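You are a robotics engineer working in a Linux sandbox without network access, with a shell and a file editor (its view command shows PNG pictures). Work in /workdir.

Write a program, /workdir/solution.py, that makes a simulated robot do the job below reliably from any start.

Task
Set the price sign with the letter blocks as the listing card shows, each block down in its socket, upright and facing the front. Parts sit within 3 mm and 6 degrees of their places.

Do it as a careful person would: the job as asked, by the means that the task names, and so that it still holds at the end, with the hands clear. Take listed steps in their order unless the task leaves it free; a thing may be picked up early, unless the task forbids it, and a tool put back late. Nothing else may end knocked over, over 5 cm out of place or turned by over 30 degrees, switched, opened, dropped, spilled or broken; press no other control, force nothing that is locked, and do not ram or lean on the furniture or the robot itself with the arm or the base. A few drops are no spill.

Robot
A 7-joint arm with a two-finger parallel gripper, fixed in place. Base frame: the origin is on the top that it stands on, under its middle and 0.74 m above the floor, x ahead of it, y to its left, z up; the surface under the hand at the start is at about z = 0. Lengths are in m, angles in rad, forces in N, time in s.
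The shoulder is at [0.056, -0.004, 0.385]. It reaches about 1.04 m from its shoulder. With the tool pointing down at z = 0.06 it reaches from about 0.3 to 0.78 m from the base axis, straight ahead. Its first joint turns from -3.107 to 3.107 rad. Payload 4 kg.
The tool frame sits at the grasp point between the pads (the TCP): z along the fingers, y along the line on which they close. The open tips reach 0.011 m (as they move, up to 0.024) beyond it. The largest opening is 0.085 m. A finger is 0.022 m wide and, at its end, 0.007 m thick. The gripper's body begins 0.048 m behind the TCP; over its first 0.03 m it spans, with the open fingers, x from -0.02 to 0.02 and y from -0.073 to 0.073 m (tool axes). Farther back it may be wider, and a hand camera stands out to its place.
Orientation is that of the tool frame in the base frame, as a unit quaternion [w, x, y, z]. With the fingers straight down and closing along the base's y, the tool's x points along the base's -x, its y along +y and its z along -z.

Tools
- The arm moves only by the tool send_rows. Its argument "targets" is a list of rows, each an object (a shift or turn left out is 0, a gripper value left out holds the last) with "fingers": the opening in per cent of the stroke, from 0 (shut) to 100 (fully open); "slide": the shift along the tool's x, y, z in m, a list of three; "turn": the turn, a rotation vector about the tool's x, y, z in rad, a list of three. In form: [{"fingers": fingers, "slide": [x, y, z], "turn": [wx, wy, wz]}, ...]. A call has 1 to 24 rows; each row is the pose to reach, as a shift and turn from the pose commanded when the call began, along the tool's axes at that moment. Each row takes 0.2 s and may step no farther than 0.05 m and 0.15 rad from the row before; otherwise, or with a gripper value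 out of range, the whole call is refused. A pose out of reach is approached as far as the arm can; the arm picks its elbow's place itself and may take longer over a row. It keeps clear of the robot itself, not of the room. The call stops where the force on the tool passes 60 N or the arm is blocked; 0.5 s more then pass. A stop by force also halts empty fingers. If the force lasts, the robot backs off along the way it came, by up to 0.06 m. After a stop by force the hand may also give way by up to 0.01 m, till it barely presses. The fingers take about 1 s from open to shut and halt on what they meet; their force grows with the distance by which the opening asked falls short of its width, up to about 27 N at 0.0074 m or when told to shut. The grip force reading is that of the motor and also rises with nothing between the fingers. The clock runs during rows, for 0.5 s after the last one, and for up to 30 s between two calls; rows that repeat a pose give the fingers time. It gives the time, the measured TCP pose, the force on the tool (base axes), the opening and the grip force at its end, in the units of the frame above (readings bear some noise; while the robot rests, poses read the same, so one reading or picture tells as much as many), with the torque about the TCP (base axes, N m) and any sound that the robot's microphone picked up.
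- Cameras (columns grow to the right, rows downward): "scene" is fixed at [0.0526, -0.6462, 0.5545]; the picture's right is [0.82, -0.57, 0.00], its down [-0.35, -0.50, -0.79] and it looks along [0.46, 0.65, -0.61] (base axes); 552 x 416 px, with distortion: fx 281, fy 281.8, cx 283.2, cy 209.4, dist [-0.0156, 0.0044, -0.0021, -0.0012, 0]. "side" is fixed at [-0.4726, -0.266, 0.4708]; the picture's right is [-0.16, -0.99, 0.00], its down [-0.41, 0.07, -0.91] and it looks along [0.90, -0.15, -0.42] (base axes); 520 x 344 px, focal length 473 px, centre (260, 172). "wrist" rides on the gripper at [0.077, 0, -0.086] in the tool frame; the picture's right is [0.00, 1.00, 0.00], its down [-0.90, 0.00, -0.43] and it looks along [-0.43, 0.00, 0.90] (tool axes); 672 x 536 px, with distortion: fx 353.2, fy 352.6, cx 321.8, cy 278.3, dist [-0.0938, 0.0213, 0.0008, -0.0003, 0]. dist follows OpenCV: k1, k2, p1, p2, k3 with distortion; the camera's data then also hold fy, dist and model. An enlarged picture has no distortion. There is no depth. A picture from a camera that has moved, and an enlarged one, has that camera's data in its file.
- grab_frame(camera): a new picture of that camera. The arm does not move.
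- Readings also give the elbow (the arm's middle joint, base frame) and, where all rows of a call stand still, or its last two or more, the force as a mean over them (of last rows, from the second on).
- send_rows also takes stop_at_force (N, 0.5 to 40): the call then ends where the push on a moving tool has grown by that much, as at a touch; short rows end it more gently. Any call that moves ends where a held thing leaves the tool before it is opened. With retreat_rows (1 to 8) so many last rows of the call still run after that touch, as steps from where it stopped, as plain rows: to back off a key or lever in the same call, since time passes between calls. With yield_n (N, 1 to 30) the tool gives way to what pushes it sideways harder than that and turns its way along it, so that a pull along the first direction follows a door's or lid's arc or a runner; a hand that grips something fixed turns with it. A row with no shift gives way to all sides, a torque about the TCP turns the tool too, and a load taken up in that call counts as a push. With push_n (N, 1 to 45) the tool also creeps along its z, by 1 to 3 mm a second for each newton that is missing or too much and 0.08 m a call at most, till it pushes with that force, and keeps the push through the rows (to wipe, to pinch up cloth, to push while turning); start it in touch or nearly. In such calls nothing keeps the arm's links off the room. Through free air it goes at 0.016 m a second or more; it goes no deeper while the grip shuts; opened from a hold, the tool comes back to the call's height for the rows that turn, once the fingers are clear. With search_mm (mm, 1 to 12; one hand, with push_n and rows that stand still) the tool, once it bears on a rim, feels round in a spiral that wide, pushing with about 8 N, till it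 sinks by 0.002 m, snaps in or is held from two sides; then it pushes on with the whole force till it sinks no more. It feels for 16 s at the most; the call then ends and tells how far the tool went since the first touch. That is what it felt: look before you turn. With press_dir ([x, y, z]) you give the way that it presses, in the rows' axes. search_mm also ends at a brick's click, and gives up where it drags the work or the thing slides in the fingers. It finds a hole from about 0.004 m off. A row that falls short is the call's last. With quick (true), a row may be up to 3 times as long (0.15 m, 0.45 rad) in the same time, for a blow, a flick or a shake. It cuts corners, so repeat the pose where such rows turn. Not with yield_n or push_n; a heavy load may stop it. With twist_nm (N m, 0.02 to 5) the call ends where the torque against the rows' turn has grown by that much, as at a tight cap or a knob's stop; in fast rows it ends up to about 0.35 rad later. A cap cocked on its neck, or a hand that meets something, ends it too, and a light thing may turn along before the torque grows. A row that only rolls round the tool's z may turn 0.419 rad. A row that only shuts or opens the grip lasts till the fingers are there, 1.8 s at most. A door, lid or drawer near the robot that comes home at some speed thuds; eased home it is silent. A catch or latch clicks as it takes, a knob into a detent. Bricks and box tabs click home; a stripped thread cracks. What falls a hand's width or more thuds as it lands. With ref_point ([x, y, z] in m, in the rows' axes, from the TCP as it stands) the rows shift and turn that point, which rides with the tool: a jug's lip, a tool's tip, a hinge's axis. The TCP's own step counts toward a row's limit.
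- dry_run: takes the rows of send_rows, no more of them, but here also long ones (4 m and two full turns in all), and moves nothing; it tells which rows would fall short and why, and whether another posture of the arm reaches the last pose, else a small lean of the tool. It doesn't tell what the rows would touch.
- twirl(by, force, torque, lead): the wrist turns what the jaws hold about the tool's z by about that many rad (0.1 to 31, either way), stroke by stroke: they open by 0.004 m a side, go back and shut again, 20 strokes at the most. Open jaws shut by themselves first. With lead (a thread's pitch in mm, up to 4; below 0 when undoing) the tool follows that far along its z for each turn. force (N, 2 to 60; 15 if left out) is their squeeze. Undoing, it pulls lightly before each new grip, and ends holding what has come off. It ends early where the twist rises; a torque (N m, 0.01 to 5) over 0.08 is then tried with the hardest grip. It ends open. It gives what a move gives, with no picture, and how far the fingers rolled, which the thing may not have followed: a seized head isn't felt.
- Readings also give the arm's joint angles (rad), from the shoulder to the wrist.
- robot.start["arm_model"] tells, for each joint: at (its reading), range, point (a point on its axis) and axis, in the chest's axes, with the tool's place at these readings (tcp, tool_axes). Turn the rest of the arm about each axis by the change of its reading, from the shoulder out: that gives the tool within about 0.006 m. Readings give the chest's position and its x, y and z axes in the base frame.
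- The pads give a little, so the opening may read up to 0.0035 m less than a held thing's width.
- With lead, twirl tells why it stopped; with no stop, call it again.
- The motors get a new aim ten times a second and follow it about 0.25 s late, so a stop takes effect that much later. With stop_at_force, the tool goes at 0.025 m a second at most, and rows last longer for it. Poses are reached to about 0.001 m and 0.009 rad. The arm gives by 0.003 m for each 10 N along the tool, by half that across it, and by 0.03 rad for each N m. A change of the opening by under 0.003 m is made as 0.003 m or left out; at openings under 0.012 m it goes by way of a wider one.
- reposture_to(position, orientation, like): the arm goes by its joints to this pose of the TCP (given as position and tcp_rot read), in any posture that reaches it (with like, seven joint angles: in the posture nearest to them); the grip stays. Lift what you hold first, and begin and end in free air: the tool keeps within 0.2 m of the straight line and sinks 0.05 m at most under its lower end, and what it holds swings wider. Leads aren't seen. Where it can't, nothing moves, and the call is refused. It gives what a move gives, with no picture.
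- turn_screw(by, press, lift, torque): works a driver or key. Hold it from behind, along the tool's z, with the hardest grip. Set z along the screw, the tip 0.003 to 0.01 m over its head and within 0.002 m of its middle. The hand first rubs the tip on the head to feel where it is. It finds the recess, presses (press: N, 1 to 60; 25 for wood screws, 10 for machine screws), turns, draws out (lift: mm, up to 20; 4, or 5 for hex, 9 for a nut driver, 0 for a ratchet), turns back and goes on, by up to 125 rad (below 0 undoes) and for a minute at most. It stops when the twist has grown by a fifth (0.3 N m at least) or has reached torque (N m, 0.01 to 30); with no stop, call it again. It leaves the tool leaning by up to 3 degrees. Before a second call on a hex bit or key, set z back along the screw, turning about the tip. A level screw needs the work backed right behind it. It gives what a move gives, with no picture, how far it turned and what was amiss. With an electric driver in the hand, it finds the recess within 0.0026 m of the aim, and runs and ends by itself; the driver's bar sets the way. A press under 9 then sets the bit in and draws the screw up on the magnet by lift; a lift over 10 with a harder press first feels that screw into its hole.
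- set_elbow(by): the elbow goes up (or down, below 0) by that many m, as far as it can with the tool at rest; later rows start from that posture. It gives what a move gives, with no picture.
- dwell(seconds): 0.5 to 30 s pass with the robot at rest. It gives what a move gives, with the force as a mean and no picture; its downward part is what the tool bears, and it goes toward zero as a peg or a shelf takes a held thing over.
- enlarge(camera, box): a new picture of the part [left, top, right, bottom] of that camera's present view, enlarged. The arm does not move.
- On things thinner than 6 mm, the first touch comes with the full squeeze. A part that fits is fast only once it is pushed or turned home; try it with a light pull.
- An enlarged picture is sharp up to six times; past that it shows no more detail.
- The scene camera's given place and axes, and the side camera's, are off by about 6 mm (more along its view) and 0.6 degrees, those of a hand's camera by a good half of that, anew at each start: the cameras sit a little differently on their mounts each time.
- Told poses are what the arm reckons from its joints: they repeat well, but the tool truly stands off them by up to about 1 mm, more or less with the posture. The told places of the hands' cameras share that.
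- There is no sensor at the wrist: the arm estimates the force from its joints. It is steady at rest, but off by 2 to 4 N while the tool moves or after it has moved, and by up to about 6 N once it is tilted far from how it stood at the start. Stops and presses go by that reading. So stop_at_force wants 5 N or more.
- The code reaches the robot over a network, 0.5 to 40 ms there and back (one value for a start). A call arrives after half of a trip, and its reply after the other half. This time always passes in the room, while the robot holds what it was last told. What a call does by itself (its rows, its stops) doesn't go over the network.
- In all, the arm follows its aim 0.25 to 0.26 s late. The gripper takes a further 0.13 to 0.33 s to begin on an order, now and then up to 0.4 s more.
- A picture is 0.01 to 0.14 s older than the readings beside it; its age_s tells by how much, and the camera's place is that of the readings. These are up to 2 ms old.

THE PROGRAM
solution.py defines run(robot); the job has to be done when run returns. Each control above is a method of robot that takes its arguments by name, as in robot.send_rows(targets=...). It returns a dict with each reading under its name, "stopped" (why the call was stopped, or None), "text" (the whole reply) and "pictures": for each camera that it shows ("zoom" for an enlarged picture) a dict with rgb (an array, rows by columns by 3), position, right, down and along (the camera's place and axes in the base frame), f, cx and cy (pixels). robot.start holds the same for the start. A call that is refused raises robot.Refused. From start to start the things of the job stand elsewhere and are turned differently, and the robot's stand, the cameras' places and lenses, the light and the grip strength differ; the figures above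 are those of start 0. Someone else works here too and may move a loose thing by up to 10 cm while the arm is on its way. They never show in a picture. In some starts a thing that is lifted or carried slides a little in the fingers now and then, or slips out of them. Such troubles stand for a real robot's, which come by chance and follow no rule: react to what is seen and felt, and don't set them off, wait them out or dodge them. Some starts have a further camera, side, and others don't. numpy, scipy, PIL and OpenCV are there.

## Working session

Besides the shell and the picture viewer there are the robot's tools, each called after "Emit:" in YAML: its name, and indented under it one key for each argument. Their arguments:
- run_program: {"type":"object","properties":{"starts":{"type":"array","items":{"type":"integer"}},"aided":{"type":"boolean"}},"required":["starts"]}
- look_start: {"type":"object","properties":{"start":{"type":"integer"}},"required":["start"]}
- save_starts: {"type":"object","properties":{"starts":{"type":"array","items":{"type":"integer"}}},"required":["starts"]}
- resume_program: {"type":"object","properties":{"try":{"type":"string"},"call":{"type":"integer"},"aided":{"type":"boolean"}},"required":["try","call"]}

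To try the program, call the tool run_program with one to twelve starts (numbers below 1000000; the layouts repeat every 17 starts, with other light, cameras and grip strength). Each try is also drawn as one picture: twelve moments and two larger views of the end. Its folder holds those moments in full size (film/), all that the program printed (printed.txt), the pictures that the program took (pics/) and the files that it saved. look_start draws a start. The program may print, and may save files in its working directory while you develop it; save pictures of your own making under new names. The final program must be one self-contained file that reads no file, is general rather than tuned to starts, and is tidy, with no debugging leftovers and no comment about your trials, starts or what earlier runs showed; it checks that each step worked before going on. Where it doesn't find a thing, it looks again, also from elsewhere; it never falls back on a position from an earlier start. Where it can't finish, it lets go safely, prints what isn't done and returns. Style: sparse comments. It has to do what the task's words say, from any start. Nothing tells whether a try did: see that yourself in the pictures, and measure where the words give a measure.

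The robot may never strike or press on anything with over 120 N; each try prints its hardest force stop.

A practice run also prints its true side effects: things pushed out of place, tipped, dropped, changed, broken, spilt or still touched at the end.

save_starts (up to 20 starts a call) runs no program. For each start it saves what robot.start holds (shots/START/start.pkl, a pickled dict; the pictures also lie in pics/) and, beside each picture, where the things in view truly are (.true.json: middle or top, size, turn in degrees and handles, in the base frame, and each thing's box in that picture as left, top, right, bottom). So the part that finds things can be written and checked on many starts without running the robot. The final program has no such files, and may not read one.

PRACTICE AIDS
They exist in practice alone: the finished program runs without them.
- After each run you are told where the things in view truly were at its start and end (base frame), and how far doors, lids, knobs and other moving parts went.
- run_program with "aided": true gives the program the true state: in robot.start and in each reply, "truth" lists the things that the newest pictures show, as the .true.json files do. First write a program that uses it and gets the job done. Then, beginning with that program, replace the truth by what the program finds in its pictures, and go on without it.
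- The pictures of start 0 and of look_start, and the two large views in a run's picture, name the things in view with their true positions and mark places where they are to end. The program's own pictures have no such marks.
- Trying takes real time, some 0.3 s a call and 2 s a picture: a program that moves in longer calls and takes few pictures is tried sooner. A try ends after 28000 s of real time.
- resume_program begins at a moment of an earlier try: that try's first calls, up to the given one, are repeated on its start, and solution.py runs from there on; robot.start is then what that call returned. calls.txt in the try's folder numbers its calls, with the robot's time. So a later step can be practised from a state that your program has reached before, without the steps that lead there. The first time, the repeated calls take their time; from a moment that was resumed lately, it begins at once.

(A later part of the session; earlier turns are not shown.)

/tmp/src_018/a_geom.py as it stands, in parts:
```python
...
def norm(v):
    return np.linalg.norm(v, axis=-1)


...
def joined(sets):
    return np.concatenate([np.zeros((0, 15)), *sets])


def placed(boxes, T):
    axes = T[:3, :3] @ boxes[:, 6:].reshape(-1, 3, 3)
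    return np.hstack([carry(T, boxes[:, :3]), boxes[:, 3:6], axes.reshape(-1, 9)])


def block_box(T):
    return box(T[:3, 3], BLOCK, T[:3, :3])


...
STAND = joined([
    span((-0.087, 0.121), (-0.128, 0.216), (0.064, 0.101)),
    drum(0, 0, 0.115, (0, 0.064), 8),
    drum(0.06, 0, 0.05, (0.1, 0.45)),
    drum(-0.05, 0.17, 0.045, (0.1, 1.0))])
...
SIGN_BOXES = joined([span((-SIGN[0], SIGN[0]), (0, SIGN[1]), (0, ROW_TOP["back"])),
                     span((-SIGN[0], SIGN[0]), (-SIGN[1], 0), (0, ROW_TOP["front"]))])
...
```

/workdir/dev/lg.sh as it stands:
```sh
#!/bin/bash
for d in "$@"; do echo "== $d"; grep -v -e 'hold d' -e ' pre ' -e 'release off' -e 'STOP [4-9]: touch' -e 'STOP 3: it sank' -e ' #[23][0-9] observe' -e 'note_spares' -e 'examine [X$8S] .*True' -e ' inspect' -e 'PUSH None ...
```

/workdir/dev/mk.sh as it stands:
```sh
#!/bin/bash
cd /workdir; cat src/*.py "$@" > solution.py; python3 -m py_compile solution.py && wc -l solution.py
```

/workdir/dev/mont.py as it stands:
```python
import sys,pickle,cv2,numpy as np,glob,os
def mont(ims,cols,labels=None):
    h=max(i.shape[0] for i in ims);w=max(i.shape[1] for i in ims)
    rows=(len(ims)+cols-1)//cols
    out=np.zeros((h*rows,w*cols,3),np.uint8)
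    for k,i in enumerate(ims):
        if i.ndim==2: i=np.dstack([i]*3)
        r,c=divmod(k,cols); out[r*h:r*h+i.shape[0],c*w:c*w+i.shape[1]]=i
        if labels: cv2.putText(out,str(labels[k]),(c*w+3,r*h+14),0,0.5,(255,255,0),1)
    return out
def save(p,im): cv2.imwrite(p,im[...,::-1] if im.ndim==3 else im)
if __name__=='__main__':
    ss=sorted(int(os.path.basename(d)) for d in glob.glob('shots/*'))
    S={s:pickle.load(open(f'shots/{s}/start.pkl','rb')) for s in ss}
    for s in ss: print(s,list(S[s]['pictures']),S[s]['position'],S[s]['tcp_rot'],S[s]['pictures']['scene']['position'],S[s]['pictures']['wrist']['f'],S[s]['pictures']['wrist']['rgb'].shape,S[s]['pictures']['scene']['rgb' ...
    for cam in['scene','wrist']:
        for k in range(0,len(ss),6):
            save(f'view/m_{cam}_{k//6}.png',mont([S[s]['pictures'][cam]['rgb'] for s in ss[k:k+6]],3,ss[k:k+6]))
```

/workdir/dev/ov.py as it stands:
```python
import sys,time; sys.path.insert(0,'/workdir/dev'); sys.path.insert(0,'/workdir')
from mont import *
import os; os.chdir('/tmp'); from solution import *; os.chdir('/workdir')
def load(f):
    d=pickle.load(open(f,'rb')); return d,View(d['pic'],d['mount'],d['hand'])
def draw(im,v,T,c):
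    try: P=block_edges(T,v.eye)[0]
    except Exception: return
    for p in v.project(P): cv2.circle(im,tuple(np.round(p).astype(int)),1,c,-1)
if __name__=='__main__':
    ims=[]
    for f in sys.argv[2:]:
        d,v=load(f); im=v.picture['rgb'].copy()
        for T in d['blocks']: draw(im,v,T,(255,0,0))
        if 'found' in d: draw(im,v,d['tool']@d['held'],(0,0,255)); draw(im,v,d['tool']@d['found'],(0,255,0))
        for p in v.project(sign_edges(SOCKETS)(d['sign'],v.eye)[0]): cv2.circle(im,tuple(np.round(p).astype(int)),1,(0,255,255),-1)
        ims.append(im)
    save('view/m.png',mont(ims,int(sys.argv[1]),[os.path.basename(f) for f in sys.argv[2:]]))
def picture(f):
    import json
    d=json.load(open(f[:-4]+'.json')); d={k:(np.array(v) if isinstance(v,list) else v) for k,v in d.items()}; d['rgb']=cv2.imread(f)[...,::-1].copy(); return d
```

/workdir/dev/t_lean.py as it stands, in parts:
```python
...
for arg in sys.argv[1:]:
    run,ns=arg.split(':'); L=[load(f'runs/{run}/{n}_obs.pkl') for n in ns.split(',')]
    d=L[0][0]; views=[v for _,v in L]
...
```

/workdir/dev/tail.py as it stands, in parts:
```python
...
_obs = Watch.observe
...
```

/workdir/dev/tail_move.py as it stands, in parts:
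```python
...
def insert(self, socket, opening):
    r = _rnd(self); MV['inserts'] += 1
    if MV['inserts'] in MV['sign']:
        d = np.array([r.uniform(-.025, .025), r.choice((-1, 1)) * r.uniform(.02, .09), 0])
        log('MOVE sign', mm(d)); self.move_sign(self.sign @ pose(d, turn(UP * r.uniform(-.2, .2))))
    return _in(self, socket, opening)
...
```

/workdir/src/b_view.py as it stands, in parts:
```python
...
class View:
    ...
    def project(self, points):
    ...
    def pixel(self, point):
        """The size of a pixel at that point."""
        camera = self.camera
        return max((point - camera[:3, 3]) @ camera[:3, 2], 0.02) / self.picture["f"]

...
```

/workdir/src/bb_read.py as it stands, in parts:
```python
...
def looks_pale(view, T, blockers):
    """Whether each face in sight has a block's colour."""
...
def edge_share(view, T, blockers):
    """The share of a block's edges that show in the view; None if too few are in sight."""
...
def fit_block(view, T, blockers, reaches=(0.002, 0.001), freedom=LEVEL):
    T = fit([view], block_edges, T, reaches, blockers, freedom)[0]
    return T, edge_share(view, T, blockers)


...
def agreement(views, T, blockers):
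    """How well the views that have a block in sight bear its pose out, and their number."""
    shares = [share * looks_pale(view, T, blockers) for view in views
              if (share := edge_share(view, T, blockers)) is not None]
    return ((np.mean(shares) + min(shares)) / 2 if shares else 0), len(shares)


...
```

Emit:
run_program:
  starts: [51,29,55,56,57,58]
  aided: true

```text
start 51: the program ran to its end; ended at 1008 s after 605 calls; force stops 0; side effects: none; picture: runs/020_start51/film.png
truly, at the start (base frame, m): price sign base middle [0.308, -0.373, 0.022], turned -42.0 degrees; letter j block middle [0.166, -0.142, 0.027], turned -39.0 degrees; letter a block middle [0.469, -0.446, 0.027], turned -43.0 degrees; letter c block middle [0.557, -0.441, 0.027], turned -131.0 degrees; letter k block middle [0.253, -0.139, 0.027], turned -42.0 degrees; letter e block middle [0.078, -0.145, 0.027], turned -133.0 degrees; letter t block middle [0.474, -0.534, 0.027], turned -41.0 degrees; letter x block middle [0.562, -0.528, 0.027], turned -43.0 degrees; letter s block middle [0.163, -0.055, 0.027], turned -45.0 degrees; dollar sign block middle [0.168, -0.23, 0.027], turned -134.0 degrees; digit one block middle [0.603, -0.482, 0.027], turned -133.0 degrees; digit eight block middle [0.428, -0.493, 0.027], turned -43.0 degrees; listing card middle [0.515, -0.102, 0.133], turned -39.0 degrees; letter d block middle [0.51, -0.4, 0.027], turned 47.0 degrees; digit five block middle [0.208, -0.097, 0.027], turned -46.0 degrees; letter r block middle [0.211, -0.185, 0.027], turned -135.0 degrees
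truly, at the end (base frame, m): price sign base middle [0.308, -0.373, 0.022], turned -42.0 degrees; letter j block middle [0.276, -0.298, 0.051], turned -42.0 degrees; letter a block middle [0.298, -0.317, 0.051], turned -42.0 degrees; letter c block middle [0.32, -0.338, 0.051], turned -43.0 degrees; letter k block middle [0.342, -0.357, 0.051], turned -42.0 degrees; letter e block middle [0.365, -0.378, 0.051], turned -42.0 degrees; letter t block middle [0.387, -0.398, 0.051], turned -42.0 degrees; letter x block middle [0.23, -0.348, 0.029], turned -42.0 degrees; letter s block middle [0.252, -0.368, 0.029], turned -42.0 degrees; dollar sign block middle [0.297, -0.408, 0.029], turned -41.0 degrees; digit one block middle [0.318, -0.429, 0.029], turned -42.0 degrees; digit eight block middle [0.341, -0.448, 0.029], turned -42.0 degrees; letter d block middle [0.51, -0.4, 0.027], turned 47.0 degrees; letter r block middle [0.212, -0.184, 0.027], turned -134.0 degrees; digit three block middle [0.515, -0.487, 0.027], turned 51.0 degrees; second block board middle [0.515, -0.487, 0.004], turned -42.0 degrees
Looking again: the block is no longer where it was.
Looking again: the arm stopped on its way (dropped).
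Looking again: the arm stopped on its way (dropped).
Looking again: the arm stopped on its way (dropped).
The sign is set as the card shows.

start 29: the program ran to its end; ended at 851 s after 538 calls; force stops 0; side effects: none; picture: runs/020_start29/film.png
truly, at the start (base frame, m): price sign base middle [0.477, -0.022, 0.022], turned -9.0 degrees; letter j block middle [0.232, 0.005, 0.027], turned 3.0 degrees; letter a block middle [0.671, -0.001, 0.027], turned 0.0 degrees; letter c block middle [0.731, 0.063, 0.027], turned -88.0 degrees; letter k block middle [0.295, 0.066, 0.027], turned 0.0 degrees; letter e block middle [0.169, -0.056, 0.027], turned -91.0 degrees; letter t block middle [0.735, -0.061, 0.027], turned 2.0 degrees; letter x block middle [0.795, 0.003, 0.027], turned 0.0 degrees; letter s block middle [0.171, 0.068, 0.027], turned -3.0 degrees; dollar sign block middle [0.293, -0.058, 0.027], turned -92.0 degrees; digit one block middle [0.793, 0.065, 0.027], turned -90.0 degrees; digit eight block middle [0.673, -0.063, 0.027], turned 0.0 degrees; listing card middle [0.465, 0.311, 0.133], turned -4.0 degrees; letter d block middle [0.669, 0.061, 0.027], turned 90.0 degrees; digit three block middle [0.733, 0.001, 0.027], turned 94.0 degrees; letter r block middle [0.294, 0.004, 0.027], turned -92.0 degrees
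truly, at the end (base frame, m): price sign base middle [0.477, -0.022, 0.022], turned -9.0 degrees; letter j block middle [0.408, 0.023, 0.051], turned -9.0 degrees; letter a block middle [0.438, 0.019, 0.051], turned -9.0 degrees; letter c block middle [0.467, 0.013, 0.051], turned -8.0 degrees; letter k block middle [0.497, 0.009, 0.051], turned -8.0 degrees; letter e block middle [0.527, 0.005, 0.051], turned -8.0 degrees; letter t block middle [0.556, 0.0, 0.051], turned -9.0 degrees; letter x block middle [0.398, -0.045, 0.029], turned -9.0 degrees; letter s block middle [0.428, -0.049, 0.029], turned -9.0 degrees; dollar sign block middle [0.487, -0.058, 0.029], turned -9.0 degrees; digit one block middle [0.517, -0.062, 0.029], turned -8.0 degrees; digit eight block middle [0.546, -0.067, 0.029], turned -9.0 degrees; letter r block middle [0.294, 0.004, 0.027], turned -92.0 degrees; letter d block middle [0.669, 0.061, 0.027], turned 90.0 degrees; letter m block middle [0.231, -0.057, 0.027], turned -3.0 degrees; first block board middle [0.232, 0.005, 0.004], turned -1.0 degrees
Looking again: the arm stopped on its way (dropped).
Looking again: the arm stopped on its way (dropped).
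Looking again: the sign has been moved.
Looking again: the arm stopped on its way (stopped in row 6: the held thing left the tool; the commanded pose is now the measured one).
Looking again: the arm stopped on its way (dropped).
The sign is set as the card shows.

start 55: the program ran to its end; ended at 609 s after 402 calls; force stops 0; side effects: none; picture: runs/020_start55/film.png
truly, at the start (base frame, m): price sign base middle [0.474, -0.04, 0.022], turned 2.0 degrees; letter j block middle [0.233, 0.025, 0.027], turned 6.0 degrees; letter a block middle [0.66, 0.008, 0.027], turned 0.0 degrees; letter c block middle [0.72, 0.072, 0.027], turned -88.0 degrees; letter k block middle [0.293, 0.089, 0.027], turned 3.0 degrees; letter e block middle [0.174, -0.04, 0.027], turned -88.0 degrees; letter t block middle [0.724, -0.051, 0.027], turned 2.0 degrees; letter x block middle [0.784, 0.013, 0.027], turned 1.0 degrees; letter s block middle [0.169, 0.084, 0.027], turned 0.0 degrees; dollar sign block middle [0.298, -0.035, 0.027], turned -89.0 degrees; digit one block middle [0.782, 0.075, 0.027], turned -89.0 degrees; digit eight block middle [0.662, -0.054, 0.027], turned 0.0 degrees; letter m block middle [0.236, -0.037, 0.027], turned 0.0 degrees; letter r block middle [0.295, 0.027, 0.027], turned -89.0 degrees; first block board middle [0.233, 0.025, 0.004], turned 2.0 degrees; digit two block middle [0.172, 0.022, 0.027], turned 3.0 degrees
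truly, at the end (base frame, m): price sign base middle [0.474, -0.039, 0.022], turned 2.0 degrees; letter j block middle [0.398, -0.008, 0.051], turned 2.0 degrees; letter a block middle [0.428, -0.007, 0.051], turned 2.0 degrees; letter c block middle [0.458, -0.006, 0.051], turned 2.0 degrees; letter k block middle [0.487, -0.005, 0.051], turned 2.0 degrees; letter e block middle [0.518, -0.003, 0.051], turned 2.0 degrees; letter t block middle [0.547, -0.002, 0.051], turned 2.0 degrees; letter x block middle [0.4, -0.076, 0.029], turned 2.0 degrees; letter s block middle [0.431, -0.075, 0.029], turned 2.0 degrees; dollar sign block middle [0.49, -0.073, 0.029], turned 2.0 degrees; digit one block middle [0.52, -0.071, 0.029], turned 2.0 degrees; digit eight block middle [0.55, -0.07, 0.029], turned 2.0 degrees; letter r block middle [0.295, 0.027, 0.027], turned -89.0 degrees; letter d block middle [0.658, 0.07, 0.027], turned 90.0 degrees; letter m block middle [0.236, -0.037, 0.027], turned 0.0 degrees; digit three block middle [0.722, 0.011, 0.027], turned 94.0 degrees
Looking again: the block is no longer where it was.
Looking again: the block is no longer where it was.
Looking again: the block did not go into its socket.
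Looking again: the block slipped out.
Looking again: the block slipped out.
The sign is set as the card shows.

start 56: the program ran to its end; ended at 689 s after 419 calls; force stops 0; side effects: none; picture: runs/020_start56/film.png
truly, at the start (base frame, m): price sign base middle [0.473, 0.005, 0.022], turned 6.0 degrees; letter j block middle [0.234, 0.023, 0.027], turned 1.0 degrees; letter a block middle [0.662, 0.025, 0.027], turned -2.0 degrees; letter c block middle [0.725, 0.087, 0.027], turned -90.0 degrees; letter k block middle [0.299, 0.082, 0.027], turned -1.0 degrees; letter e block middle [0.17, -0.037, 0.027], turned -93.0 degrees; letter t block middle [0.724, -0.037, 0.027], turned 0.0 degrees; letter x block middle [0.786, 0.024, 0.027], turned -2.0 degrees; letter s block middle [0.175, 0.087, 0.027], turned -4.0 degrees; dollar sign block middle [0.294, -0.042, 0.027], turned -94.0 degrees; digit one block middle [0.787, 0.086, 0.027], turned -92.0 degrees; digit eight block middle [0.662, -0.037, 0.027], turned -2.0 degrees
truly, at the end (base frame, m): price sign base middle [0.473, 0.005, 0.022], turned 6.0 degrees; letter j block middle [0.395, 0.031, 0.051], turned 5.0 degrees; letter a block middle [0.425, 0.034, 0.051], turned 6.0 degrees; letter c block middle [0.455, 0.037, 0.051], turned 6.0 degrees; letter k block middle [0.484, 0.04, 0.051], turned 6.0 degrees; letter e block middle [0.514, 0.043, 0.051], turned 5.0 degrees; letter t block middle [0.544, 0.046, 0.051], turned 5.0 degrees; letter x block middle [0.401, -0.037, 0.029], turned 5.0 degrees; letter s block middle [0.431, -0.034, 0.029], turned 5.0 degrees; dollar sign block middle [0.491, -0.027, 0.029], turned 5.0 degrees; digit one block middle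 [0.521, -0.024, 0.029], turned 6.0 degrees; digit eight block middle [0.551, -0.022, 0.029], turned 5.0 degrees; letter r block middle [0.296, 0.02, 0.027], turned -94.0 degrees; letter d block middle [0.663, 0.087, 0.027], turned 88.0 degrees; letter m block middle [0.232, -0.039, 0.027], turned -5.0 degrees; digit three block middle [0.724, 0.025, 0.027], turned 92.0 degrees
Looking again: the block is no longer where it was.
Looking again: the block is no longer where it was.
Looking again: the block slipped out.
Looking again: the arm stopped on its way (dropped).
Looking again: the arm stopped on its way (dropped).
Looking again: the arm stopped on its way (dropped).
The sign is set as the card shows.

start 57: the program ran to its end; ended at 950 s after 579 calls; force stops 0; side effects: none; picture: runs/020_start57/film.png
truly, at the start (base frame, m): price sign base middle [0.48, 0.022, 0.022], turned 0.0 degrees; letter j block middle [0.241, 0.031, 0.027], turned 5.0 degrees; letter a block middle [0.662, 0.004, 0.027], turned 4.0 degrees; letter c block middle [0.718, 0.072, 0.027], turned -84.0 degrees; letter k block middle [0.302, 0.094, 0.027], turned 2.0 degrees; letter e block middle [0.18, -0.032, 0.027], turned -90.0 degrees; letter t block middle [0.73, -0.051, 0.027], turned 6.0 degrees; letter x block middle [0.786, 0.016, 0.027], turned 4.0 degrees; letter s block middle [0.178, 0.092, 0.027], turned -1.0 degrees; dollar sign block middle [0.304, -0.03, 0.027], turned -90.0 degrees; digit one block middle [0.78, 0.078, 0.027], turned -86.0 degrees; digit eight block middle [0.668, -0.057, 0.027], turned 4.0 degrees; listing card middle [0.47, 0.297, 0.133], turned 1.0 degrees; letter r block middle [0.303, 0.032, 0.027], turned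 -91.0 degrees; letter d block middle [0.656, 0.066, 0.027], turned 94.0 degrees; digit five block middle [0.24, 0.093, 0.027], turned -2.0 degrees
truly, at the end (base frame, m): price sign base middle [0.48, 0.022, 0.022], turned 0.0 degrees; letter j block middle [0.405, 0.055, 0.051], turned 0.0 degrees; letter a block middle [0.435, 0.055, 0.051], turned 1.0 degrees; letter c block middle [0.465, 0.056, 0.051], turned 0.0 degrees; letter k block middle [0.495, 0.056, 0.051], turned 0.0 degrees; letter e block middle [0.525, 0.057, 0.051], turned 0.0 degrees; letter t block middle [0.555, 0.057, 0.051], turned 0.0 degrees; letter x block middle [0.406, -0.013, 0.029], turned 1.0 degrees; letter s block middle [0.435, -0.013, 0.029], turned 0.0 degrees; dollar sign block middle [0.496, -0.012, 0.029], turned 0.0 degrees; digit one block middle [0.526, -0.012, 0.029], turned 0.0 degrees; digit eight block middle [0.555, -0.012, 0.029], turned 0.0 degrees; letter r block middle [0.303, 0.032, 0.027], turned -91.0 degrees; letter d block middle [0.656, 0.066, 0.027], turned 94.0 degrees; letter m block middle [0.242, -0.031, 0.027], turned -1.0 degrees; digit three block middle [0.724, 0.01, 0.027], turned 98.0 degrees
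Looking again: the block is no longer where it was.
Looking again: the block is no longer where it was.
Looking again: the arm stopped on its way (dropped).
Looking again: the block is no longer where it was.
Looking again: the arm stopped on its way (dropped).
Looking again: the sign has been moved.
Looking again: the arm stopped on its way (dropped).
The sign is set as the card shows.

start 58: the program ran to its end; ended at 626 s after 407 calls; force stops 0; side effects: none; picture: runs/020_start58/film.png
truly, at the start (base frame, m): price sign base middle [0.472, -0.01, 0.022], turned -9.0 degrees; letter j block middle [0.231, 0.007, 0.027], turned 8.0 degrees; letter a block middle [0.668, 0.021, 0.027], turned 2.0 degrees; letter c block middle [0.726, 0.086, 0.027], turned -87.0 degrees; letter k block middle [0.288, 0.074, 0.027], turned 6.0 degrees; letter e block middle [0.174, -0.06, 0.027], turned -86.0 degrees; letter t block middle [0.733, -0.037, 0.027], turned 3.0 degrees; letter x block middle [0.792, 0.028, 0.027], turned 2.0 degrees; letter s block middle [0.165, 0.064, 0.027], turned 3.0 degrees; dollar sign block middle [0.298, -0.05, 0.027], turned -87.0 degrees; digit one block middle [0.788, 0.09, 0.027], turned -88.0 degrees; digit eight block middle [0.671, -0.041, 0.027], turned 1.0 degrees; letter m block middle [0.236, -0.055, 0.027], turned 2.0 degrees; letter r block middle [0.293, 0.012, 0.027], turned -87.0 degrees; first block board middle [0.231, 0.007, 0.004], turned 4.0 degrees
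truly, at the end (base frame, m): price sign base middle [0.472, -0.01, 0.022], turned -9.0 degrees; letter j block middle [0.403, 0.035, 0.051], turned -9.0 degrees; letter a block middle [0.432, 0.03, 0.051], turned -9.0 degrees; letter c block middle [0.462, 0.026, 0.051], turned -8.0 degrees; letter k block middle [0.492, 0.021, 0.051], turned -9.0 degrees; letter e block middle [0.521, 0.017, 0.051], turned -9.0 degrees; letter t block middle [0.552, 0.011, 0.051], turned -9.0 degrees; letter x block middle [0.393, -0.032, 0.029], turned -9.0 degrees; letter s block middle [0.422, -0.037, 0.029], turned -10.0 degrees; dollar sign block middle [0.481, -0.046, 0.029], turned -9.0 degrees; digit one block middle [0.511, -0.051, 0.029], turned -9.0 degrees; digit eight block middle [0.54, -0.056, 0.029], turned -9.0 degrees; letter r block middle [0.293, 0.012, 0.027], turned -87.0 degrees; letter m block middle [0.236, -0.055, 0.027], turned 2.0 degrees; letter d block middle [0.664, 0.083, 0.027], turned 91.0 degrees; first block board middle [0.231, 0.007, 0.004], turned 4.0 degrees
Looking again: the block is no longer where it was.
Looking again: the arm stopped on its way (dropped).
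Looking again: the sign has been moved.
Looking again: the arm stopped on its way (dropped).
Looking again: the arm stopped on its way (dropped).
Looking again: the arm stopped on its way (stopped in row 15: the held thing left the tool; the commanded pose is now the measured one).
The sign is set as the card shows.
```

```bash
cd /workdir && W=135 dev/lg.sh 020_start51 020_start55 020_start57 020_start58 | grep -v -e ' comb ' -e 'JOINTS'
```

```text
== 020_start51
 100.7 #64 MOVE block J [165.4, -141.2, 27.0] believed [217.8, -225.1, 27.0]
 106.8 #67 observe [217.8, -225.1, 27.0] gone [('J', [217.8, -225.1, 27.0])] new 
 106.8 #67 STUCK step the block is no longer where it was
 110.9 #70 observe [217.8, -225.1, 48.0] gone [] new J(164,-142,27)0.99
 172.6 #106 DROP S [253.9, -359.3, 127.1] 0.0
 196.6 #120 observe [281.7, -402.6, 48.0] gone [] new ?~(296,-408,29)0.00
 201.7 #123 observe [281.7, -402.6, 48.0] gone [('?', [296.2, -408.5, 29.4])] new 
 217.9 #130 observe [162.1, -296.4, 48.0] gone [('e', [210.5, -184.2, 27.0])] new 
 221.1 #133 observe [388.0, -283.0, 48.0] gone [] new ?~_(287,-186,12)0.00
 244.7 #146 observe [268.4, -176.8, 48.0] gone [] new ?~_(288,-185,12)0.00 e(202,-171,27)1.00
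 272.5 #160 pick S to [194, -500, 12] LYING c3.81 tilt 8>8 roll -27>-52 w24
 290.6 #170 DROP S [186.3, -509.0, 116.3] 0.0
 293.9 #174 observe [186.3, -509.0, 48.0] gone [] new ?~_(210,-415,12)0.00
 304.3 #181   leaning [210.1, -414.8, 11.8] tilt 88 ('letter s block', [-0.9, 1.2, -0.2], 90)
 320.8 #185 pick S to [224, -526, 12] LYING c5.06 tilt 3>0 roll 95>31 w38
 352.1 #204 pick S to [135, -446, 19] up c3.27 tilt 38>52 roll -81>-33 w24
 376.7 #219 pick e to [210, -184, 27] up c0.91 tilt 15>15 roll 47>6 w24
 421.3 #245 DROP S [207.8, -397.5, 132.1] 0.0
 445.3 #259 observe [281.4, -402.1, 48.0] gone [] new ?~(296,-408,29)0.00
 449.9 #262 observe [281.4, -402.1, 48.0] gone [('?', [296.2, -408.5, 29.4])] new 
 469.6 #272 observe [175.3, -521.8, 48.0] gone [] new ?~_(215,-562,12)0.00
 499.0 #291 observe [281.4, -402.1, 48.0] gone [] new ?~(296,-408,29)0.00
 503.4 #294 observe [281.4, -402.1, 48.0] gone [('?', [296.3, -408.3, 29.5])] new 
 540.8 #311 observe [175.3, -521.8, 48.0] gone [] new ?~_(215,-562,12)0.00
 644.2 #361 observe [295.0, -628.0, 48.0] gone [] new ?~_(214,-563,12)0.00
 687.1 #384 pick S to [135, -447, 19] up c4.37 tilt 37>53 roll 49>-64 w24
 763.2 #427 MOVE sign [-22.5, -30.1, 0.0]
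 766.9 #429   sign False [0.0, 0.0, 0.0] 0.0
 766.9 #429 find_sign_again 
 770.3 #433 find_sign_again -> ([307.6, -371.9, 0.0], (-41.7))
 869.3 #505 MOVE sign [-1.0, -44.2, 0.0]
 871.8 #507   sign False [0.0, 0.0, 0.0] 0.0
 871.8 #507 find_sign_again 
 875.2 #511 find_sign_again -> ([307.5, -372.3, 0.0], (-41.7))
 941.3 #562 pick E to [194, -501, 19] up c3.98 tilt 52>52 roll -17>-72 w24
1004.8 #602 observe [162.3, -145.3, 48.0] gone [('d', [126.3, -184.7, 27.0])] new d(123,-188,27)0.98
1008.2 #605 END real 872
== 020_start55
 143.7 #93 MOVE block S [169.6, 83.8, 27.0] believed [211.9, 20.4, 27.0]
 148.4 #96 observe [211.9, 20.4, 27.0] gone [('S', [211.9, 20.4, 27.0])] new 
 148.4 #96 STUCK step the block is no longer where it was
 153.7 #99 observe [211.9, 20.4, 48.0] gone [] new S~(169,84,27)1.00
 178.1 #110 observe [149.4, 67.9, 48.0] gone [] new S~(169,84,27)1.00
 209.4 #129 observe [149.4, 67.9, 48.0] gone [] new S(169,84,27)1.00
 249.8 #148 MOVE sign [15.5, 20.4, 0.0]
 253.0 #150   sign False [0.0, 0.0, 0.0] 0.0
 253.0 #150 find_sign_again 
 256.7 #154 find_sign_again -> ([474.0, -39.3, 0.0], (2.1))
 328.1 #200 MOVE block 8 [661.8, -53.9, 27.0] believed [647.9, -106.1, 27.0]
 331.4 #203 observe [647.9, -106.1, 27.0] gone [('8', [647.9, -106.1, 27.0])] new 8(662,-54,27)0.99
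 331.4 #203 STUCK step the block is no longer where it was
 393.1 #247 MOVE sign [-2.4, 75.5, 0.0]
 395.8 #249   sign False [0.0, 0.0, 0.0] 0.0
 395.8 #249 find_sign_again 
 399.4 #253 find_sign_again -> ([473.8, -39.7, 0.0], (2.2))
 432.0 #277 DROP K [488.9, -5.0, 98.3] 0.024
 450.6 #295 STUCK step the block did not go into its socket
 450.6 #295 put_aside 
 459.5 #301 STOP 17: touch F [-0.8, 0.6, 0.7] [481.6, -180.4, 59.9]
 461.1 #302 STUCK put_aside something lies where the block was to go
 462.2 #303 put_aside 
 470.6 #309 STOP 17: touch F [0.1, 1.4, 0.3] [481.8, -179.9, 59.9]
 472.1 #310 STUCK put_aside something lies where the block was to go
 473.2 #311 put_aside 
 481.6 #317 STOP 17: touch F [-0.5, 1.8, 0.7] [480.8, -180.1, 59.9]
 483.1 #318 STUCK put_aside something lies where the block was to go
 485.8 #319 STOP 11: touch F [-0.7, 1.0, 1.6] [481.3, -180.1, 59.8]
 530.5 #348 observe [475.4, -79.3, 48.0] gone [] new K(472,-171,19)1.00
 567.9 #370 DROP K [488.0, -4.3, 93.8] 0.0
 567.9 #370 STUCK step the block slipped out
 572.2 #375 observe [488.0, -4.3, 48.0] gone [] new K(487,-5,51)1.00
 590.7 #388 DROP T [546.2, -2.1, 95.9] 0.0
 590.7 #388 STUCK step the block slipped out
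 595.2 #393 observe [546.2, -2.1, 48.0] gone [] new T(547,-2,51)1.00
 608.6 #402 END real 524
== 020_start57
 125.2 #78 PUSH 4 [525.0, 67.7, 78.4] [-0.2, -1.1, 1.6]
 155.4 #100 MOVE block S [179.7, 93.9, 27.0] believed [162.4, 150.9, 27.0]
 161.0 #103 observe [162.4, 150.9, 27.0] gone [('S', [162.4, 150.9, 27.0])] new S~(177,93,27)1.00
 161.0 #103 STUCK step the block is no longer where it was
 167.6 #107 MOVE block S [178.9, 92.8, 27.0] believed [188.7, 182.1, 27.0]
 177.2 #111 observe [188.7, 182.1, 27.0] gone [('S', [188.7, 182.1, 27.0])] new 
 177.2 #111 STUCK step the block is no longer where it was
 181.7 #114 observe [188.7, 182.1, 48.0] gone [('K', [304.0, 92.4, 27.0])] new S~(177,92,27)1.00 K(301,92,27)0.99
 217.2 #126 observe [177.1, 91.8, 27.0] gone [('S', [177.1, 91.8, 27.0])] new S(179,93,27)0.99
 217.2 #126 examine S S [177.1, 91.8, 27.0] -> S False 1.0 False
 231.3 #134 MOVE sign [-11.6, -66.2, 0.0]
 234.2 #136   sign False [0.0, 0.0, 0.0] 0.0
 234.2 #136 find_sign_again 
 237.6 #140 find_sign_again -> ([482.1, 22.2, 0.0], (-0.5))
 271.1 #162 DROP X [403.9, -11.1, 129.5] 0.0
 274.2 #166 observe [403.9, -11.1, 48.0] gone [('K', [300.4, 91.3, 27.0])] new K(304,96,27)0.99
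 297.0 #179 observe [320.7, -16.7, 48.0] gone [] new ?~(304,94,27)0.00
 302.4 #183 observe [320.7, -16.7, 48.0] gone [('g', [241.1, 96.6, 27.0])] new g(243,94,27)0.99
 317.5 #190   sign True [-3.1, 0.1, 0.1] 0.9
 320.4 #193 observe [321.8, 143.2, 48.0] gone [] new g(240,95,27)1.00
 343.9 #208   sign True [2.8, -0.1, 0.1] -0.5
 363.3 #218 observe [320.7, -16.7, 48.0] gone [('f', [300.6, 32.2, 27.0])] new f(304,32,27)0.99
 383.0 #228   sign True [-3.1, -0.1, -0.7] -0.2
 440.9 #256 observe [319.5, -176.7, 48.0] gone [] new X_(249,-159,12)1.00
 464.8 #267 pick X to [477, -118, 19] up c3.31 tilt 38>52 roll 28>97 w24
 505.6 #286 observe [476.7, -119.7, 19.0] gone [('X', [476.7, -119.7, 19.0])] new X~(479,-117,19)1.00
 505.6 #286 STUCK step the block is no longer where it was
 526.7 #299   sign True [2.1, -1.0, 0.5] 1.4
 546.0 #311 observe [307.4, -29.5, 27.0] gone [('f', [300.5, 32.3, 27.0])] new ?~(306,26,27)0.56
 553.8 #316 MOVE sign [-4.5, 86.9, 0.0]
 558.7 #319 DROP $ [451.2, 49.1, 128.3] 0.0
 563.0 #323   sign False [0.0, 0.0, 0.0] 0.0
 563.0 #323 find_sign_again 
 565.8 #327 find_sign_again -> ([479.5, 22.6, 0.0], (-0.6))
 565.8 #327 STUCK step the sign has been moved
 568.5 #330 observe [478.2, 68.1, 48.0] gone [] new ?~(495,56,51)0.00
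 571.2 #333 observe [478.2, 68.1, 48.0] gone [('?', [494.9, 56.4, 50.9])] new 
 578.1 #337 observe [478.2, 68.1, 48.0] gone [] new $_(493,6,34)0.99
 587.4 #340 observe [318.3, 63.5, 48.0] gone [('?', [305.5, 25.6, 27.0])] new f(303,32,27)1.00
 607.6 #350   sign True [2.6, 0.5, -0.3] 0.3
 607.6 #350 observe [482.8, -91.8, 48.0] gone [] new ?~_(495,6,34)0.00
 612.6 #353 observe [482.8, -91.8, 48.0] gone [('?', [495.0, 5.9, 33.5])] new $_(496,6,34)0.97
 619.3 #357   leaning [495.3, 6.1, 35.4] tilt 89 ('dollar sign block', [2.3, 0.1, 1.4], 90)
 634.1 #360 hindrance 1
 642.7 #364 pick 1 to [481, -119, 19] up c9.18 tilt 38>38 roll 1>10 w24
 669.6 #383 pick $ to [400, -146, 12] LYING c6.28 tilt 5>0 roll -85>-22 w38
 697.2 #401 pick $ to [559, -178, 19] up c3.45 tilt 37>52 roll -78>94 w24
 818.7 #483   sign True [-1.9, -2.4, 0.1] 0.8
 868.0 #520 TEXT heard: thud
 870.0 #522 DROP K [373.6, 80.7, 130.3] 0.0
 873.3 #526 observe [373.6, 80.7, 48.0] gone [] new K(324,90,27)0.99
 905.2 #544   sign True [-0.4, 2.7, 0.8] -1.2
 950.3 #579   sign True [1.1, -2.1, -0.1] 1.0
 950.3 #579 END real 851
== 020_start58
  58.7 #39 MOVE block 1 [788.3, 89.8, 27.0] believed [782.8, 142.4, 27.0]
  68.0 #43 observe [782.8, 142.4, 27.0] gone [('1', [782.8, 142.4, 27.0])] new 1(788,90,27)1.00
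  68.0 #43 STUCK step the block is no longer where it was
 155.3 #98 PUSH 4 [407.8, 34.4, 76.1] [-0.6, -0.3, -0.9]
 170.2 #109 MOVE sign [-21.2, 88.2, 0.0]
 173.0 #111   sign False [0.0, 0.0, 0.0] 0.0
 173.0 #111 find_sign_again 
 176.7 #114 DROP S [426.4, 48.3, 187.2] 0.0
 180.8 #118   sign False [0.0, 0.0, 0.0] 0.0
 180.8 #118 find_sign_again 
 183.6 #122 find_sign_again -> ([471.8, -9.7, 0.0], (-8.8))
 183.6 #122 STUCK step the sign has been moved
 186.0 #125 observe [462.8, 40.3, 48.0] gone [] new ?~_(452,110,12)0.00 ?~(490,25,63)0.00
 190.0 #128 observe [462.8, 40.3, 48.0] gone [('?', [490.4, 24.7, 63.0])] new 
 204.7 #135 pick S to [450, -149, 12] LYING c3.71 tilt 0>0 roll 5>-77 w24
 224.5 #146 DROP S [455.6, -13.1, 116.6] 0.0
 227.7 #150 observe [455.6, -13.1, 48.0] gone [] new ?~(454,10,63)0.00
 237.0 #157 observe [455.6, -13.1, 48.0] gone [('?', [453.3, 11.6, 63.0])] new S_(449,16,56)0.97
 237.0 #157   leaning [448.4, 15.6, 56.7] tilt 88 ('letter s block', [0.4, 0.6, 0.7], 90)
 250.9 #161 pick S to [450, -149, 12] LYING c3.76 tilt 2>0 roll -33>-77 w24
 266.4 #169 TEXT heard: thud
 268.4 #171 DROP S [450.1, -156.5, 116.8] 0.0
 297.1 #191 observe [599.2, -232.5, 48.0] gone [] new ?~_(581,-162,12)0.00
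 307.4 #198   leaning [580.9, -161.5, 12.2] tilt 88 ('letter s block', [-0.1, 0.5, 0.2], 90)
 326.2 #205 pick S to [450, -148, 19] up c3.54 tilt 39>52 roll -53>-114 w24
 427.4 #267 STOP 15: the held thing left the tool F [-0.7, 1.5, 0.9] [485.3, -46.2, 127.6]
 427.4 #267 STUCK step the arm stopped on its way (stopped in row 15: the held thing left the tool; the commanded pose is now the measu
 430.7 #271 observe [485.3, -46.2, 48.0] gone [] new S$~(480,-33,41)0.97
 440.7 #278   leaning [478.5, -31.5, 41.8] tilt 3 ('dollar sign block', [-0.5, 0.5, 0.8], 0)
 483.2 #297 PUSH 4 [478.5, -46.0, 65.2] [2.2, -0.9, 2.2]
 520.7 #326 MOVE sign [22.3, -73.2, 0.0]
 523.8 #328   sign False [0.0, 0.0, 0.0] 0.0
 523.8 #328 find_sign_again 
 529.8 #333 find_sign_again -> ([471.3, -9.5, 0.0], (-9.0))
 626.2 #407 END real 559
```

```bash
cd /workdir && grep -h "find_sign ->" runs/019_*/log.txt runs/020_*/log.txt | sed 's/np.float64//' | cut -c1-120; grep -h -e " pre " -e "hold d" runs/020_start57/log.txt | cut -c1-150 | head -14; head -30 runs/020_start57/calls.txt | cut -c1-100; ls runs/020_start51/*.pkl runs/020_start55/*.pkl | xargs -n1 basename | tr '\n' ' '; sed -n '/#259 observe/,/#384/p' runs/020_start51/log.txt | cut -c1-120 | head -24
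```

```text
  21.7 #14 find_sign -> ([308.4, -373.4, -0.0], (-41.8), [-1.6, 4.0, -4.3])
  23.4 #14 find_sign -> ([482.4, 12.1, -0.0], (6.0), [2.0, -0.1, -2.6])
  25.3 #14 find_sign -> ([490.4, -18.1, 0.0], (-3.0), [-0.9, 0.1, -4.5])
  23.1 #14 find_sign -> ([475.5, 16.6, -0.0], (-8.9), [1.4, 0.7, 5.5])
  23.3 #14 find_sign -> ([478.9, -5.5, -0.0], (-4.5), [3.4, -3.8, 6.0])
  25.1 #14 find_sign -> ([484.3, -1.6, -0.0], (12.0), [1.8, 0.2, 3.3])
  23.8 #14 find_sign -> ([473.6, -20.4, -0.0], (-1.5), [1.5, 1.2, 0.7])
  24.2 #14 find_sign -> ([483.4, -19.4, -0.0], (9.6), [-0.3, -0.8, 4.8])
  23.1 #14 find_sign -> ([466.3, -8.1, -0.0], (2.7), [-0.4, -1.4, -5.3])
  23.5 #14 find_sign -> ([477.7, -5.4, -0.0], (-4.8), [-2.5, -1.5, -3.8])
  23.8 #14 find_sign -> ([473.1, -20.8, -0.0], (-1.2), [-1.1, 1.1, -6.7])
  24.1 #14 find_sign -> ([477.9, -21.9, -0.0], (-8.3), [0.8, -1.1, -7.5])
  24.4 #14 find_sign -> ([307.6, -372.4, -0.0], (-41.5), [1.1, 0.2, 1.5])
  23.9 #14 find_sign -> ([473.8, -40.0, -0.0], (2.1), [0.9, -1.4, 2.8])
  24.2 #14 find_sign -> ([472.8, 4.9, -0.0], (5.7), [5.6, 0.8, -8.0])
  22.8 #14 find_sign -> ([480.2, 22.0, -0.0], (-0.6), [-0.9, 2.2, -7.0])
  23.4 #14 find_sign -> ([472.0, -10.0, -0.0], (-8.8), [0.3, -0.7, -4.2])
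  71.8 #47   pre [-1.8, -0.2, 24.8] true [-1.6, 0.4, 25.3] up [129.8, 1.6, -991.5]
  78.6 #51   hold d [-0.0, -0.7, 0.2] rot [-0.1, -0.0, 12.0]  ('err', [-0.2, -0.9, -0.7], 0, 'true', [-1.6, 0.2, 25.6])
  81.8 #53   hold d [0.0, 0.1, -0.2] rot [-0.4, 0.0, 4.9]  ('err', [-0.0, -1.0, -0.9], 0, 'true', [-1.8, 0.4, 25.7])
 100.9 #65   pre [4.8, 0.7, 29.3] true [4.1, 1.9, 29.4] up [-504.0, 5.2, -863.7]
 108.6 #69   hold d [0.0, -0.5, -0.3] rot [2.1, 0.1, 12.5]  ('err', [0.6, -0.5, -0.3], 0, 'true', [4.2, -0.0, 29.3])
 111.0 #71   hold d [-0.1, -0.0, -0.4] rot [1.1, 0.0, 0.1]  ('err', [1.2, -1.2, -0.9], 1, 'true', [3.6, 0.6, 29.5])
 119.6 #77   hold d [0.0, 0.1, 0.0] rot [1.8, 0.0, 4.6]  ('err', [1.5, -1.2, -0.8], 1, 'true', [3.3, 0.7, 29.4])
 139.1 #87   pre [2.0, -0.6, 24.8] true [2.1, 0.1, 25.6] up [-259.9, 2.0, -965.6]
 144.4 #91   hold d [-0.0, -0.8, -0.1] rot [-1.1, -0.0, 20.8]  ('err', [0.1, -1.1, -1.1], 0, 'true', [1.9, 0.3, 25.9])
 147.5 #94   hold d [-0.0, 0.3, 0.3] rot [-0.7, 0.0, 3.8]  ('err', [0.2, -0.4, -0.8], 0, 'true', [1.8, -0.2, 25.8])
 228.1 #132   pre [3.4, 0.4, 25.4] true [3.4, 1.6, 25.8] up [-386.4, 4.3, -922.3]
 234.2 #136   hold d [0.0, -0.7, 0.2] rot [-0.9, -0.0, 14.9]  ('err', [0.2, -0.6, 0.3], 0, 'true', [3.2, -0.1, 25.3])
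 240.4 #142   hold d [-0.0, -0.0, -0.7] rot [1.7, 0.0, 3.1]  ('err', [-0.1, -0.8, -0.4], 0, 'true', [3.5, 0.1, 25.3])
 243.6 #144   hold d [-0.0, 0.1, 0.7] rot [0.2, 0.0, -0.4]  ('err', [0.3, -1.3, 0.5], 0, 'true', [3.1, 0.7, 25.1])
1 1.2 s send_rows
2 1.2 s grab_frame
3 2.5 s send_rows
4 10.7 s reposture_to
5 10.7 s grab_frame
6 11.1 s dry_run
7 14.6 s send_rows
8 14.6 s enlarge
9 14.8 s dry_run
10 18.6 s send_rows
11 18.6 s enlarge
12 18.7 s dry_run
13 22.8 s send_rows
14 22.8 s enlarge
15 23.1 s dry_run
16 25.1 s send_rows
17 25.1 s grab_frame
18 25.2 s enlarge
19 25.3 s dry_run
20 27.6 s send_rows
21 27.6 s grab_frame
22 27.7 s dry_run
23 30.4 s send_rows
24 30.4 s enlarge
25 31.9 s dry_run
26 34.5 s send_rows
27 34.5 s enlarge
28 35.6 s dry_run
29 39.1 s send_rows
30 39.1 s enlarge
024_obs.pkl 027_obs.pkl 030_obs.pkl 033_obs.pkl 067_obs.pkl 070_obs.pkl 073_obs.pkl 076_obs.pkl 110_obs.pkl 113_obs.pkl 117_obs.pkl 120_obs.pkl 123_obs.pkl 127_obs.pkl 130_obs.pkl 133_obs.pkl 136_obs.pkl 140_obs.pkl 143_obs.pkl 146_obs.pkl 149_obs.pkl 153_obs.pkl 174_obs.pkl 177_obs.pkl 181_obs.pkl 195_hold.pkl 213_hold.pkl 249_obs.pkl 252_obs.pkl 256_obs.pkl 259_obs.pkl 262_obs.pkl 266_obs.pkl 269_obs.pkl 272_obs.pkl 275_obs.pkl 279_obs.pkl 282_obs.pkl 285_obs.pkl 288_obs.pkl 291_obs.pkl 294_obs.pkl 298_obs.pkl 301_obs.pkl 304_obs.pkl 308_obs.pkl 311_obs.pkl 314_obs.pkl 318_obs.pkl 321_obs.pkl 324_obs.pkl 328_obs.pkl 331_obs.pkl 334_obs.pkl 338_obs.pkl 341_obs.pkl 344_obs.pkl 348_obs.pkl 351_obs.pkl 354_obs.pkl 358_obs.pkl 361_obs.pkl 364_obs.pkl 368_obs.pkl 395_hold.pkl 429_sign.pkl 507_sign.pkl 571_hold.pkl 599_obs.pkl 602_obs.pkl 605_obs.pkl 024_obs.pkl 027_obs.pkl 030_obs.pkl 033_obs.pkl 096_obs.pkl 099_obs.pkl 103_obs.pkl 107_obs.pkl 110_obs.pkl 113_obs.pkl 117_obs.pkl 120_obs.pkl 123_obs.pkl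 126_obs.pkl 129_obs.pkl 135_obs.pkl 139_obs.pkl 150_sign.pkl 203_obs.pkl 249_sign.pkl 279_hold.pkl 285_hold.pkl 289_hold.pkl 293_hold.pkl 300_hold.pkl 308_hold.pkl 316_hold.pkl 324_obs.pkl 327_obs.pkl 330_obs.pkl 333_obs.pkl 336_obs.pkl 339_obs.pkl 342_obs.pkl 345_obs.pkl 348_obs.pkl 351_obs.pkl 355_obs.pkl 375_obs.pkl 393_obs.pkl 396_obs.pkl 399_obs.pkl 402_obs.pkl  445.3 #259 observe [281.4, -402.1, 48.0] gone [] new ?~(296,-408,29)0.00
 449.9 #262 observe [281.4, -402.1, 48.0] gone [('?', [296.2, -408.5, 29.4])] new 
 457.0 #266   sign True [-0.5, 0.8, -1.0] -4.0
 457.0 #266 comb ([162.0, -296.0], False)
 466.2 #269 comb ([175.0, -522.0], False)
 469.6 #272 observe [175.3, -521.8, 48.0] gone [] new ?~_(215,-562,12)0.00
 480.8 #279 comb ([55.0, -416.0], False)
 489.7 #282 comb ([387.0, -282.0], False)
 493.1 #285   sign True [1.0, -1.4, 0.7] 6.1
 493.1 #285 comb ([401.0, -508.0], False)
 496.0 #288 comb ([281.0, -402.0], True)
 499.0 #291   sign True [-1.0, 1.6, 0.1] -1.3
 499.0 #291 observe [281.4, -402.1, 48.0] gone [] new ?~(296,-408,29)0.00
 503.4 #294 observe [281.4, -402.1, 48.0] gone [('?', [296.3, -408.3, 29.5])] new 
 510.6 #298   sign True [-0.7, 1.0, -1.2] -2.8
 510.6 #298 comb ([162.0, -296.0], True)
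 531.7 #308 comb ([175.0, -522.0], True)
 540.8 #311 observe [175.3, -521.8, 48.0] gone [] new ?~_(215,-562,12)0.00
 551.2 #318 comb ([55.0, -416.0], True)
 572.2 #328 comb ([387.0, -282.0], True)
 582.0 #331   sign True [1.2, -1.7, 0.8] 4.9
 592.5 #338   sign True [-0.8, 0.7, 1.1] 0.6
 592.5 #338 comb ([401.0, -508.0], True)
 612.9 #348 comb ([268.0, -176.0], True)
```

```bash
cd /workdir && dev/mk.sh >/dev/null && cat > dev/t_agree.py <<'E'
import sys; sys.path.insert(0,'/workdir/dev')
from ov import *
def go(run,ns,p):
    ds=[load(f'runs/{run}/{n}_obs.pkl') for n in ns]; d=ds[-1][0]
    T=min(d['blocks'],key=lambda T:norm(T[:2,3]-p)); sol=joined([STAND,placed(SIGN_BOXES,d['sign']),*[block_box(B) for B in d['blocks'] if B is not T]])
    t=min((t for dd,_ in ds for t in dd['truth'] if t['name'].endswith('block')),key=lambda t:norm(T[:3,3]-t['centre']))
    print(run,np.round(T[:3,3]*1e3,1),t['name'],np.round((T[:3,3]-t['centre'])*1e3,1),[(None if (s:=edge_share(v,T,sol)) is None else round(s,2),looks_pale(v,T,sol),round(v.pixel(T[:3,3])*1e3,2)) for _,v in ds],agreement([v for _,v in ds],T,sol))
    print('   own fit',[(np.round((U[:3,3]-T[:3,3])*1e3,1).tolist(),s and round(s,2)) for _,v in ds for U,s in [fit_block(v,T,sol)]])
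    for _,v in ds:
        im=v.picture['rgb'].copy(); draw(im,v,T,(255,0,0)); c=np.round(v.project(T[:3,3])).astype(int)
        im=cv2.copyMakeBorder(im,200,200,200,200,cv2.BORDER_CONSTANT); c=np.clip(c,-100,700)+200; ims.append(cv2.resize(im[c[1]-70:c[1]+70,c[0]-70:c[0]+70],(280,280)))
ims=[]
go('020_start51',('272','275','279'),[.215,-.562]); go('020_start51',('133','136','140'),[.287,-.186]); go('020_start55',('099','103','107'),[.169,.084]); go('020_start55',('110','113','117'),[.169,.084])
save('view/m.png',mont(ims,6))
E
python3 dev/t_agree.py
```

```text
020_start51 [ 214.3 -562.3   12. ] letter s block [-0.7  0.7  0. ] [(np.float64(0.83), True, np.float64(0.65)), (np.float64(0.47), True, np.float64(0.58)), (np.float64(0.71), True, np.float64(0.79))] (np.float64(0.5738755907745116), 3)
   own fit [([0.7, -0.2, 0.0], np.float64(0.88)), ([1.0, -0.3, -0.0], np.float64(0.91)), ([-0.0, -0.0, -0.0], np.float64(0.71))]
020_start51 [ 287.5 -186.4   12. ] letter s block [-1.5 -0.4  0. ] [(np.float64(0.66), True, np.float64(0.7)), (np.float64(0.75), True, np.float64(0.87)), (np.float64(0.4), True, np.float64(0.53))] (np.float64(0.5043717490101689), 3)
   own fit [([-0.5, 0.2, 0.0], np.float64(0.79)), ([-0.0, -0.0, 0.0], np.float64(0.75)), ([-0.1, -0.0, 0.0], np.float64(0.55))]
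020_start55 [169.8  81.9  27. ] letter s block [ 0.8 -2.1  0. ] [(np.float64(0.47), True, np.float64(0.64)), (np.float64(0.59), False, np.float64(0.77)), (np.float64(0.91), True, np.float64(0.83))] (np.float64(0.22996730593694517), 3)
   own fit [([-0.4, 2.0, 0.0], np.float64(1.0)), ([-0.4, -0.1, -0.0], np.float64(0.55)), ([0.1, -0.0, -0.0], np.float64(0.9))]
020_start55 [168.9  84.3  27. ] letter s block [-0.1  0.3  0. ] [(np.float64(0.95), True, np.float64(0.6)), (np.float64(0.94), False, np.float64(0.6)), (np.float64(0.96), True, np.float64(0.64))] (np.float64(0.3168405219124108), 3)
   own fit [([0.3, 0.1, 0.0], np.float64(0.93)), ([0.5, -0.2, 0.0], np.float64(0.97)), ([-0.0, 0.0, 0.0], np.float64(0.96))]
```

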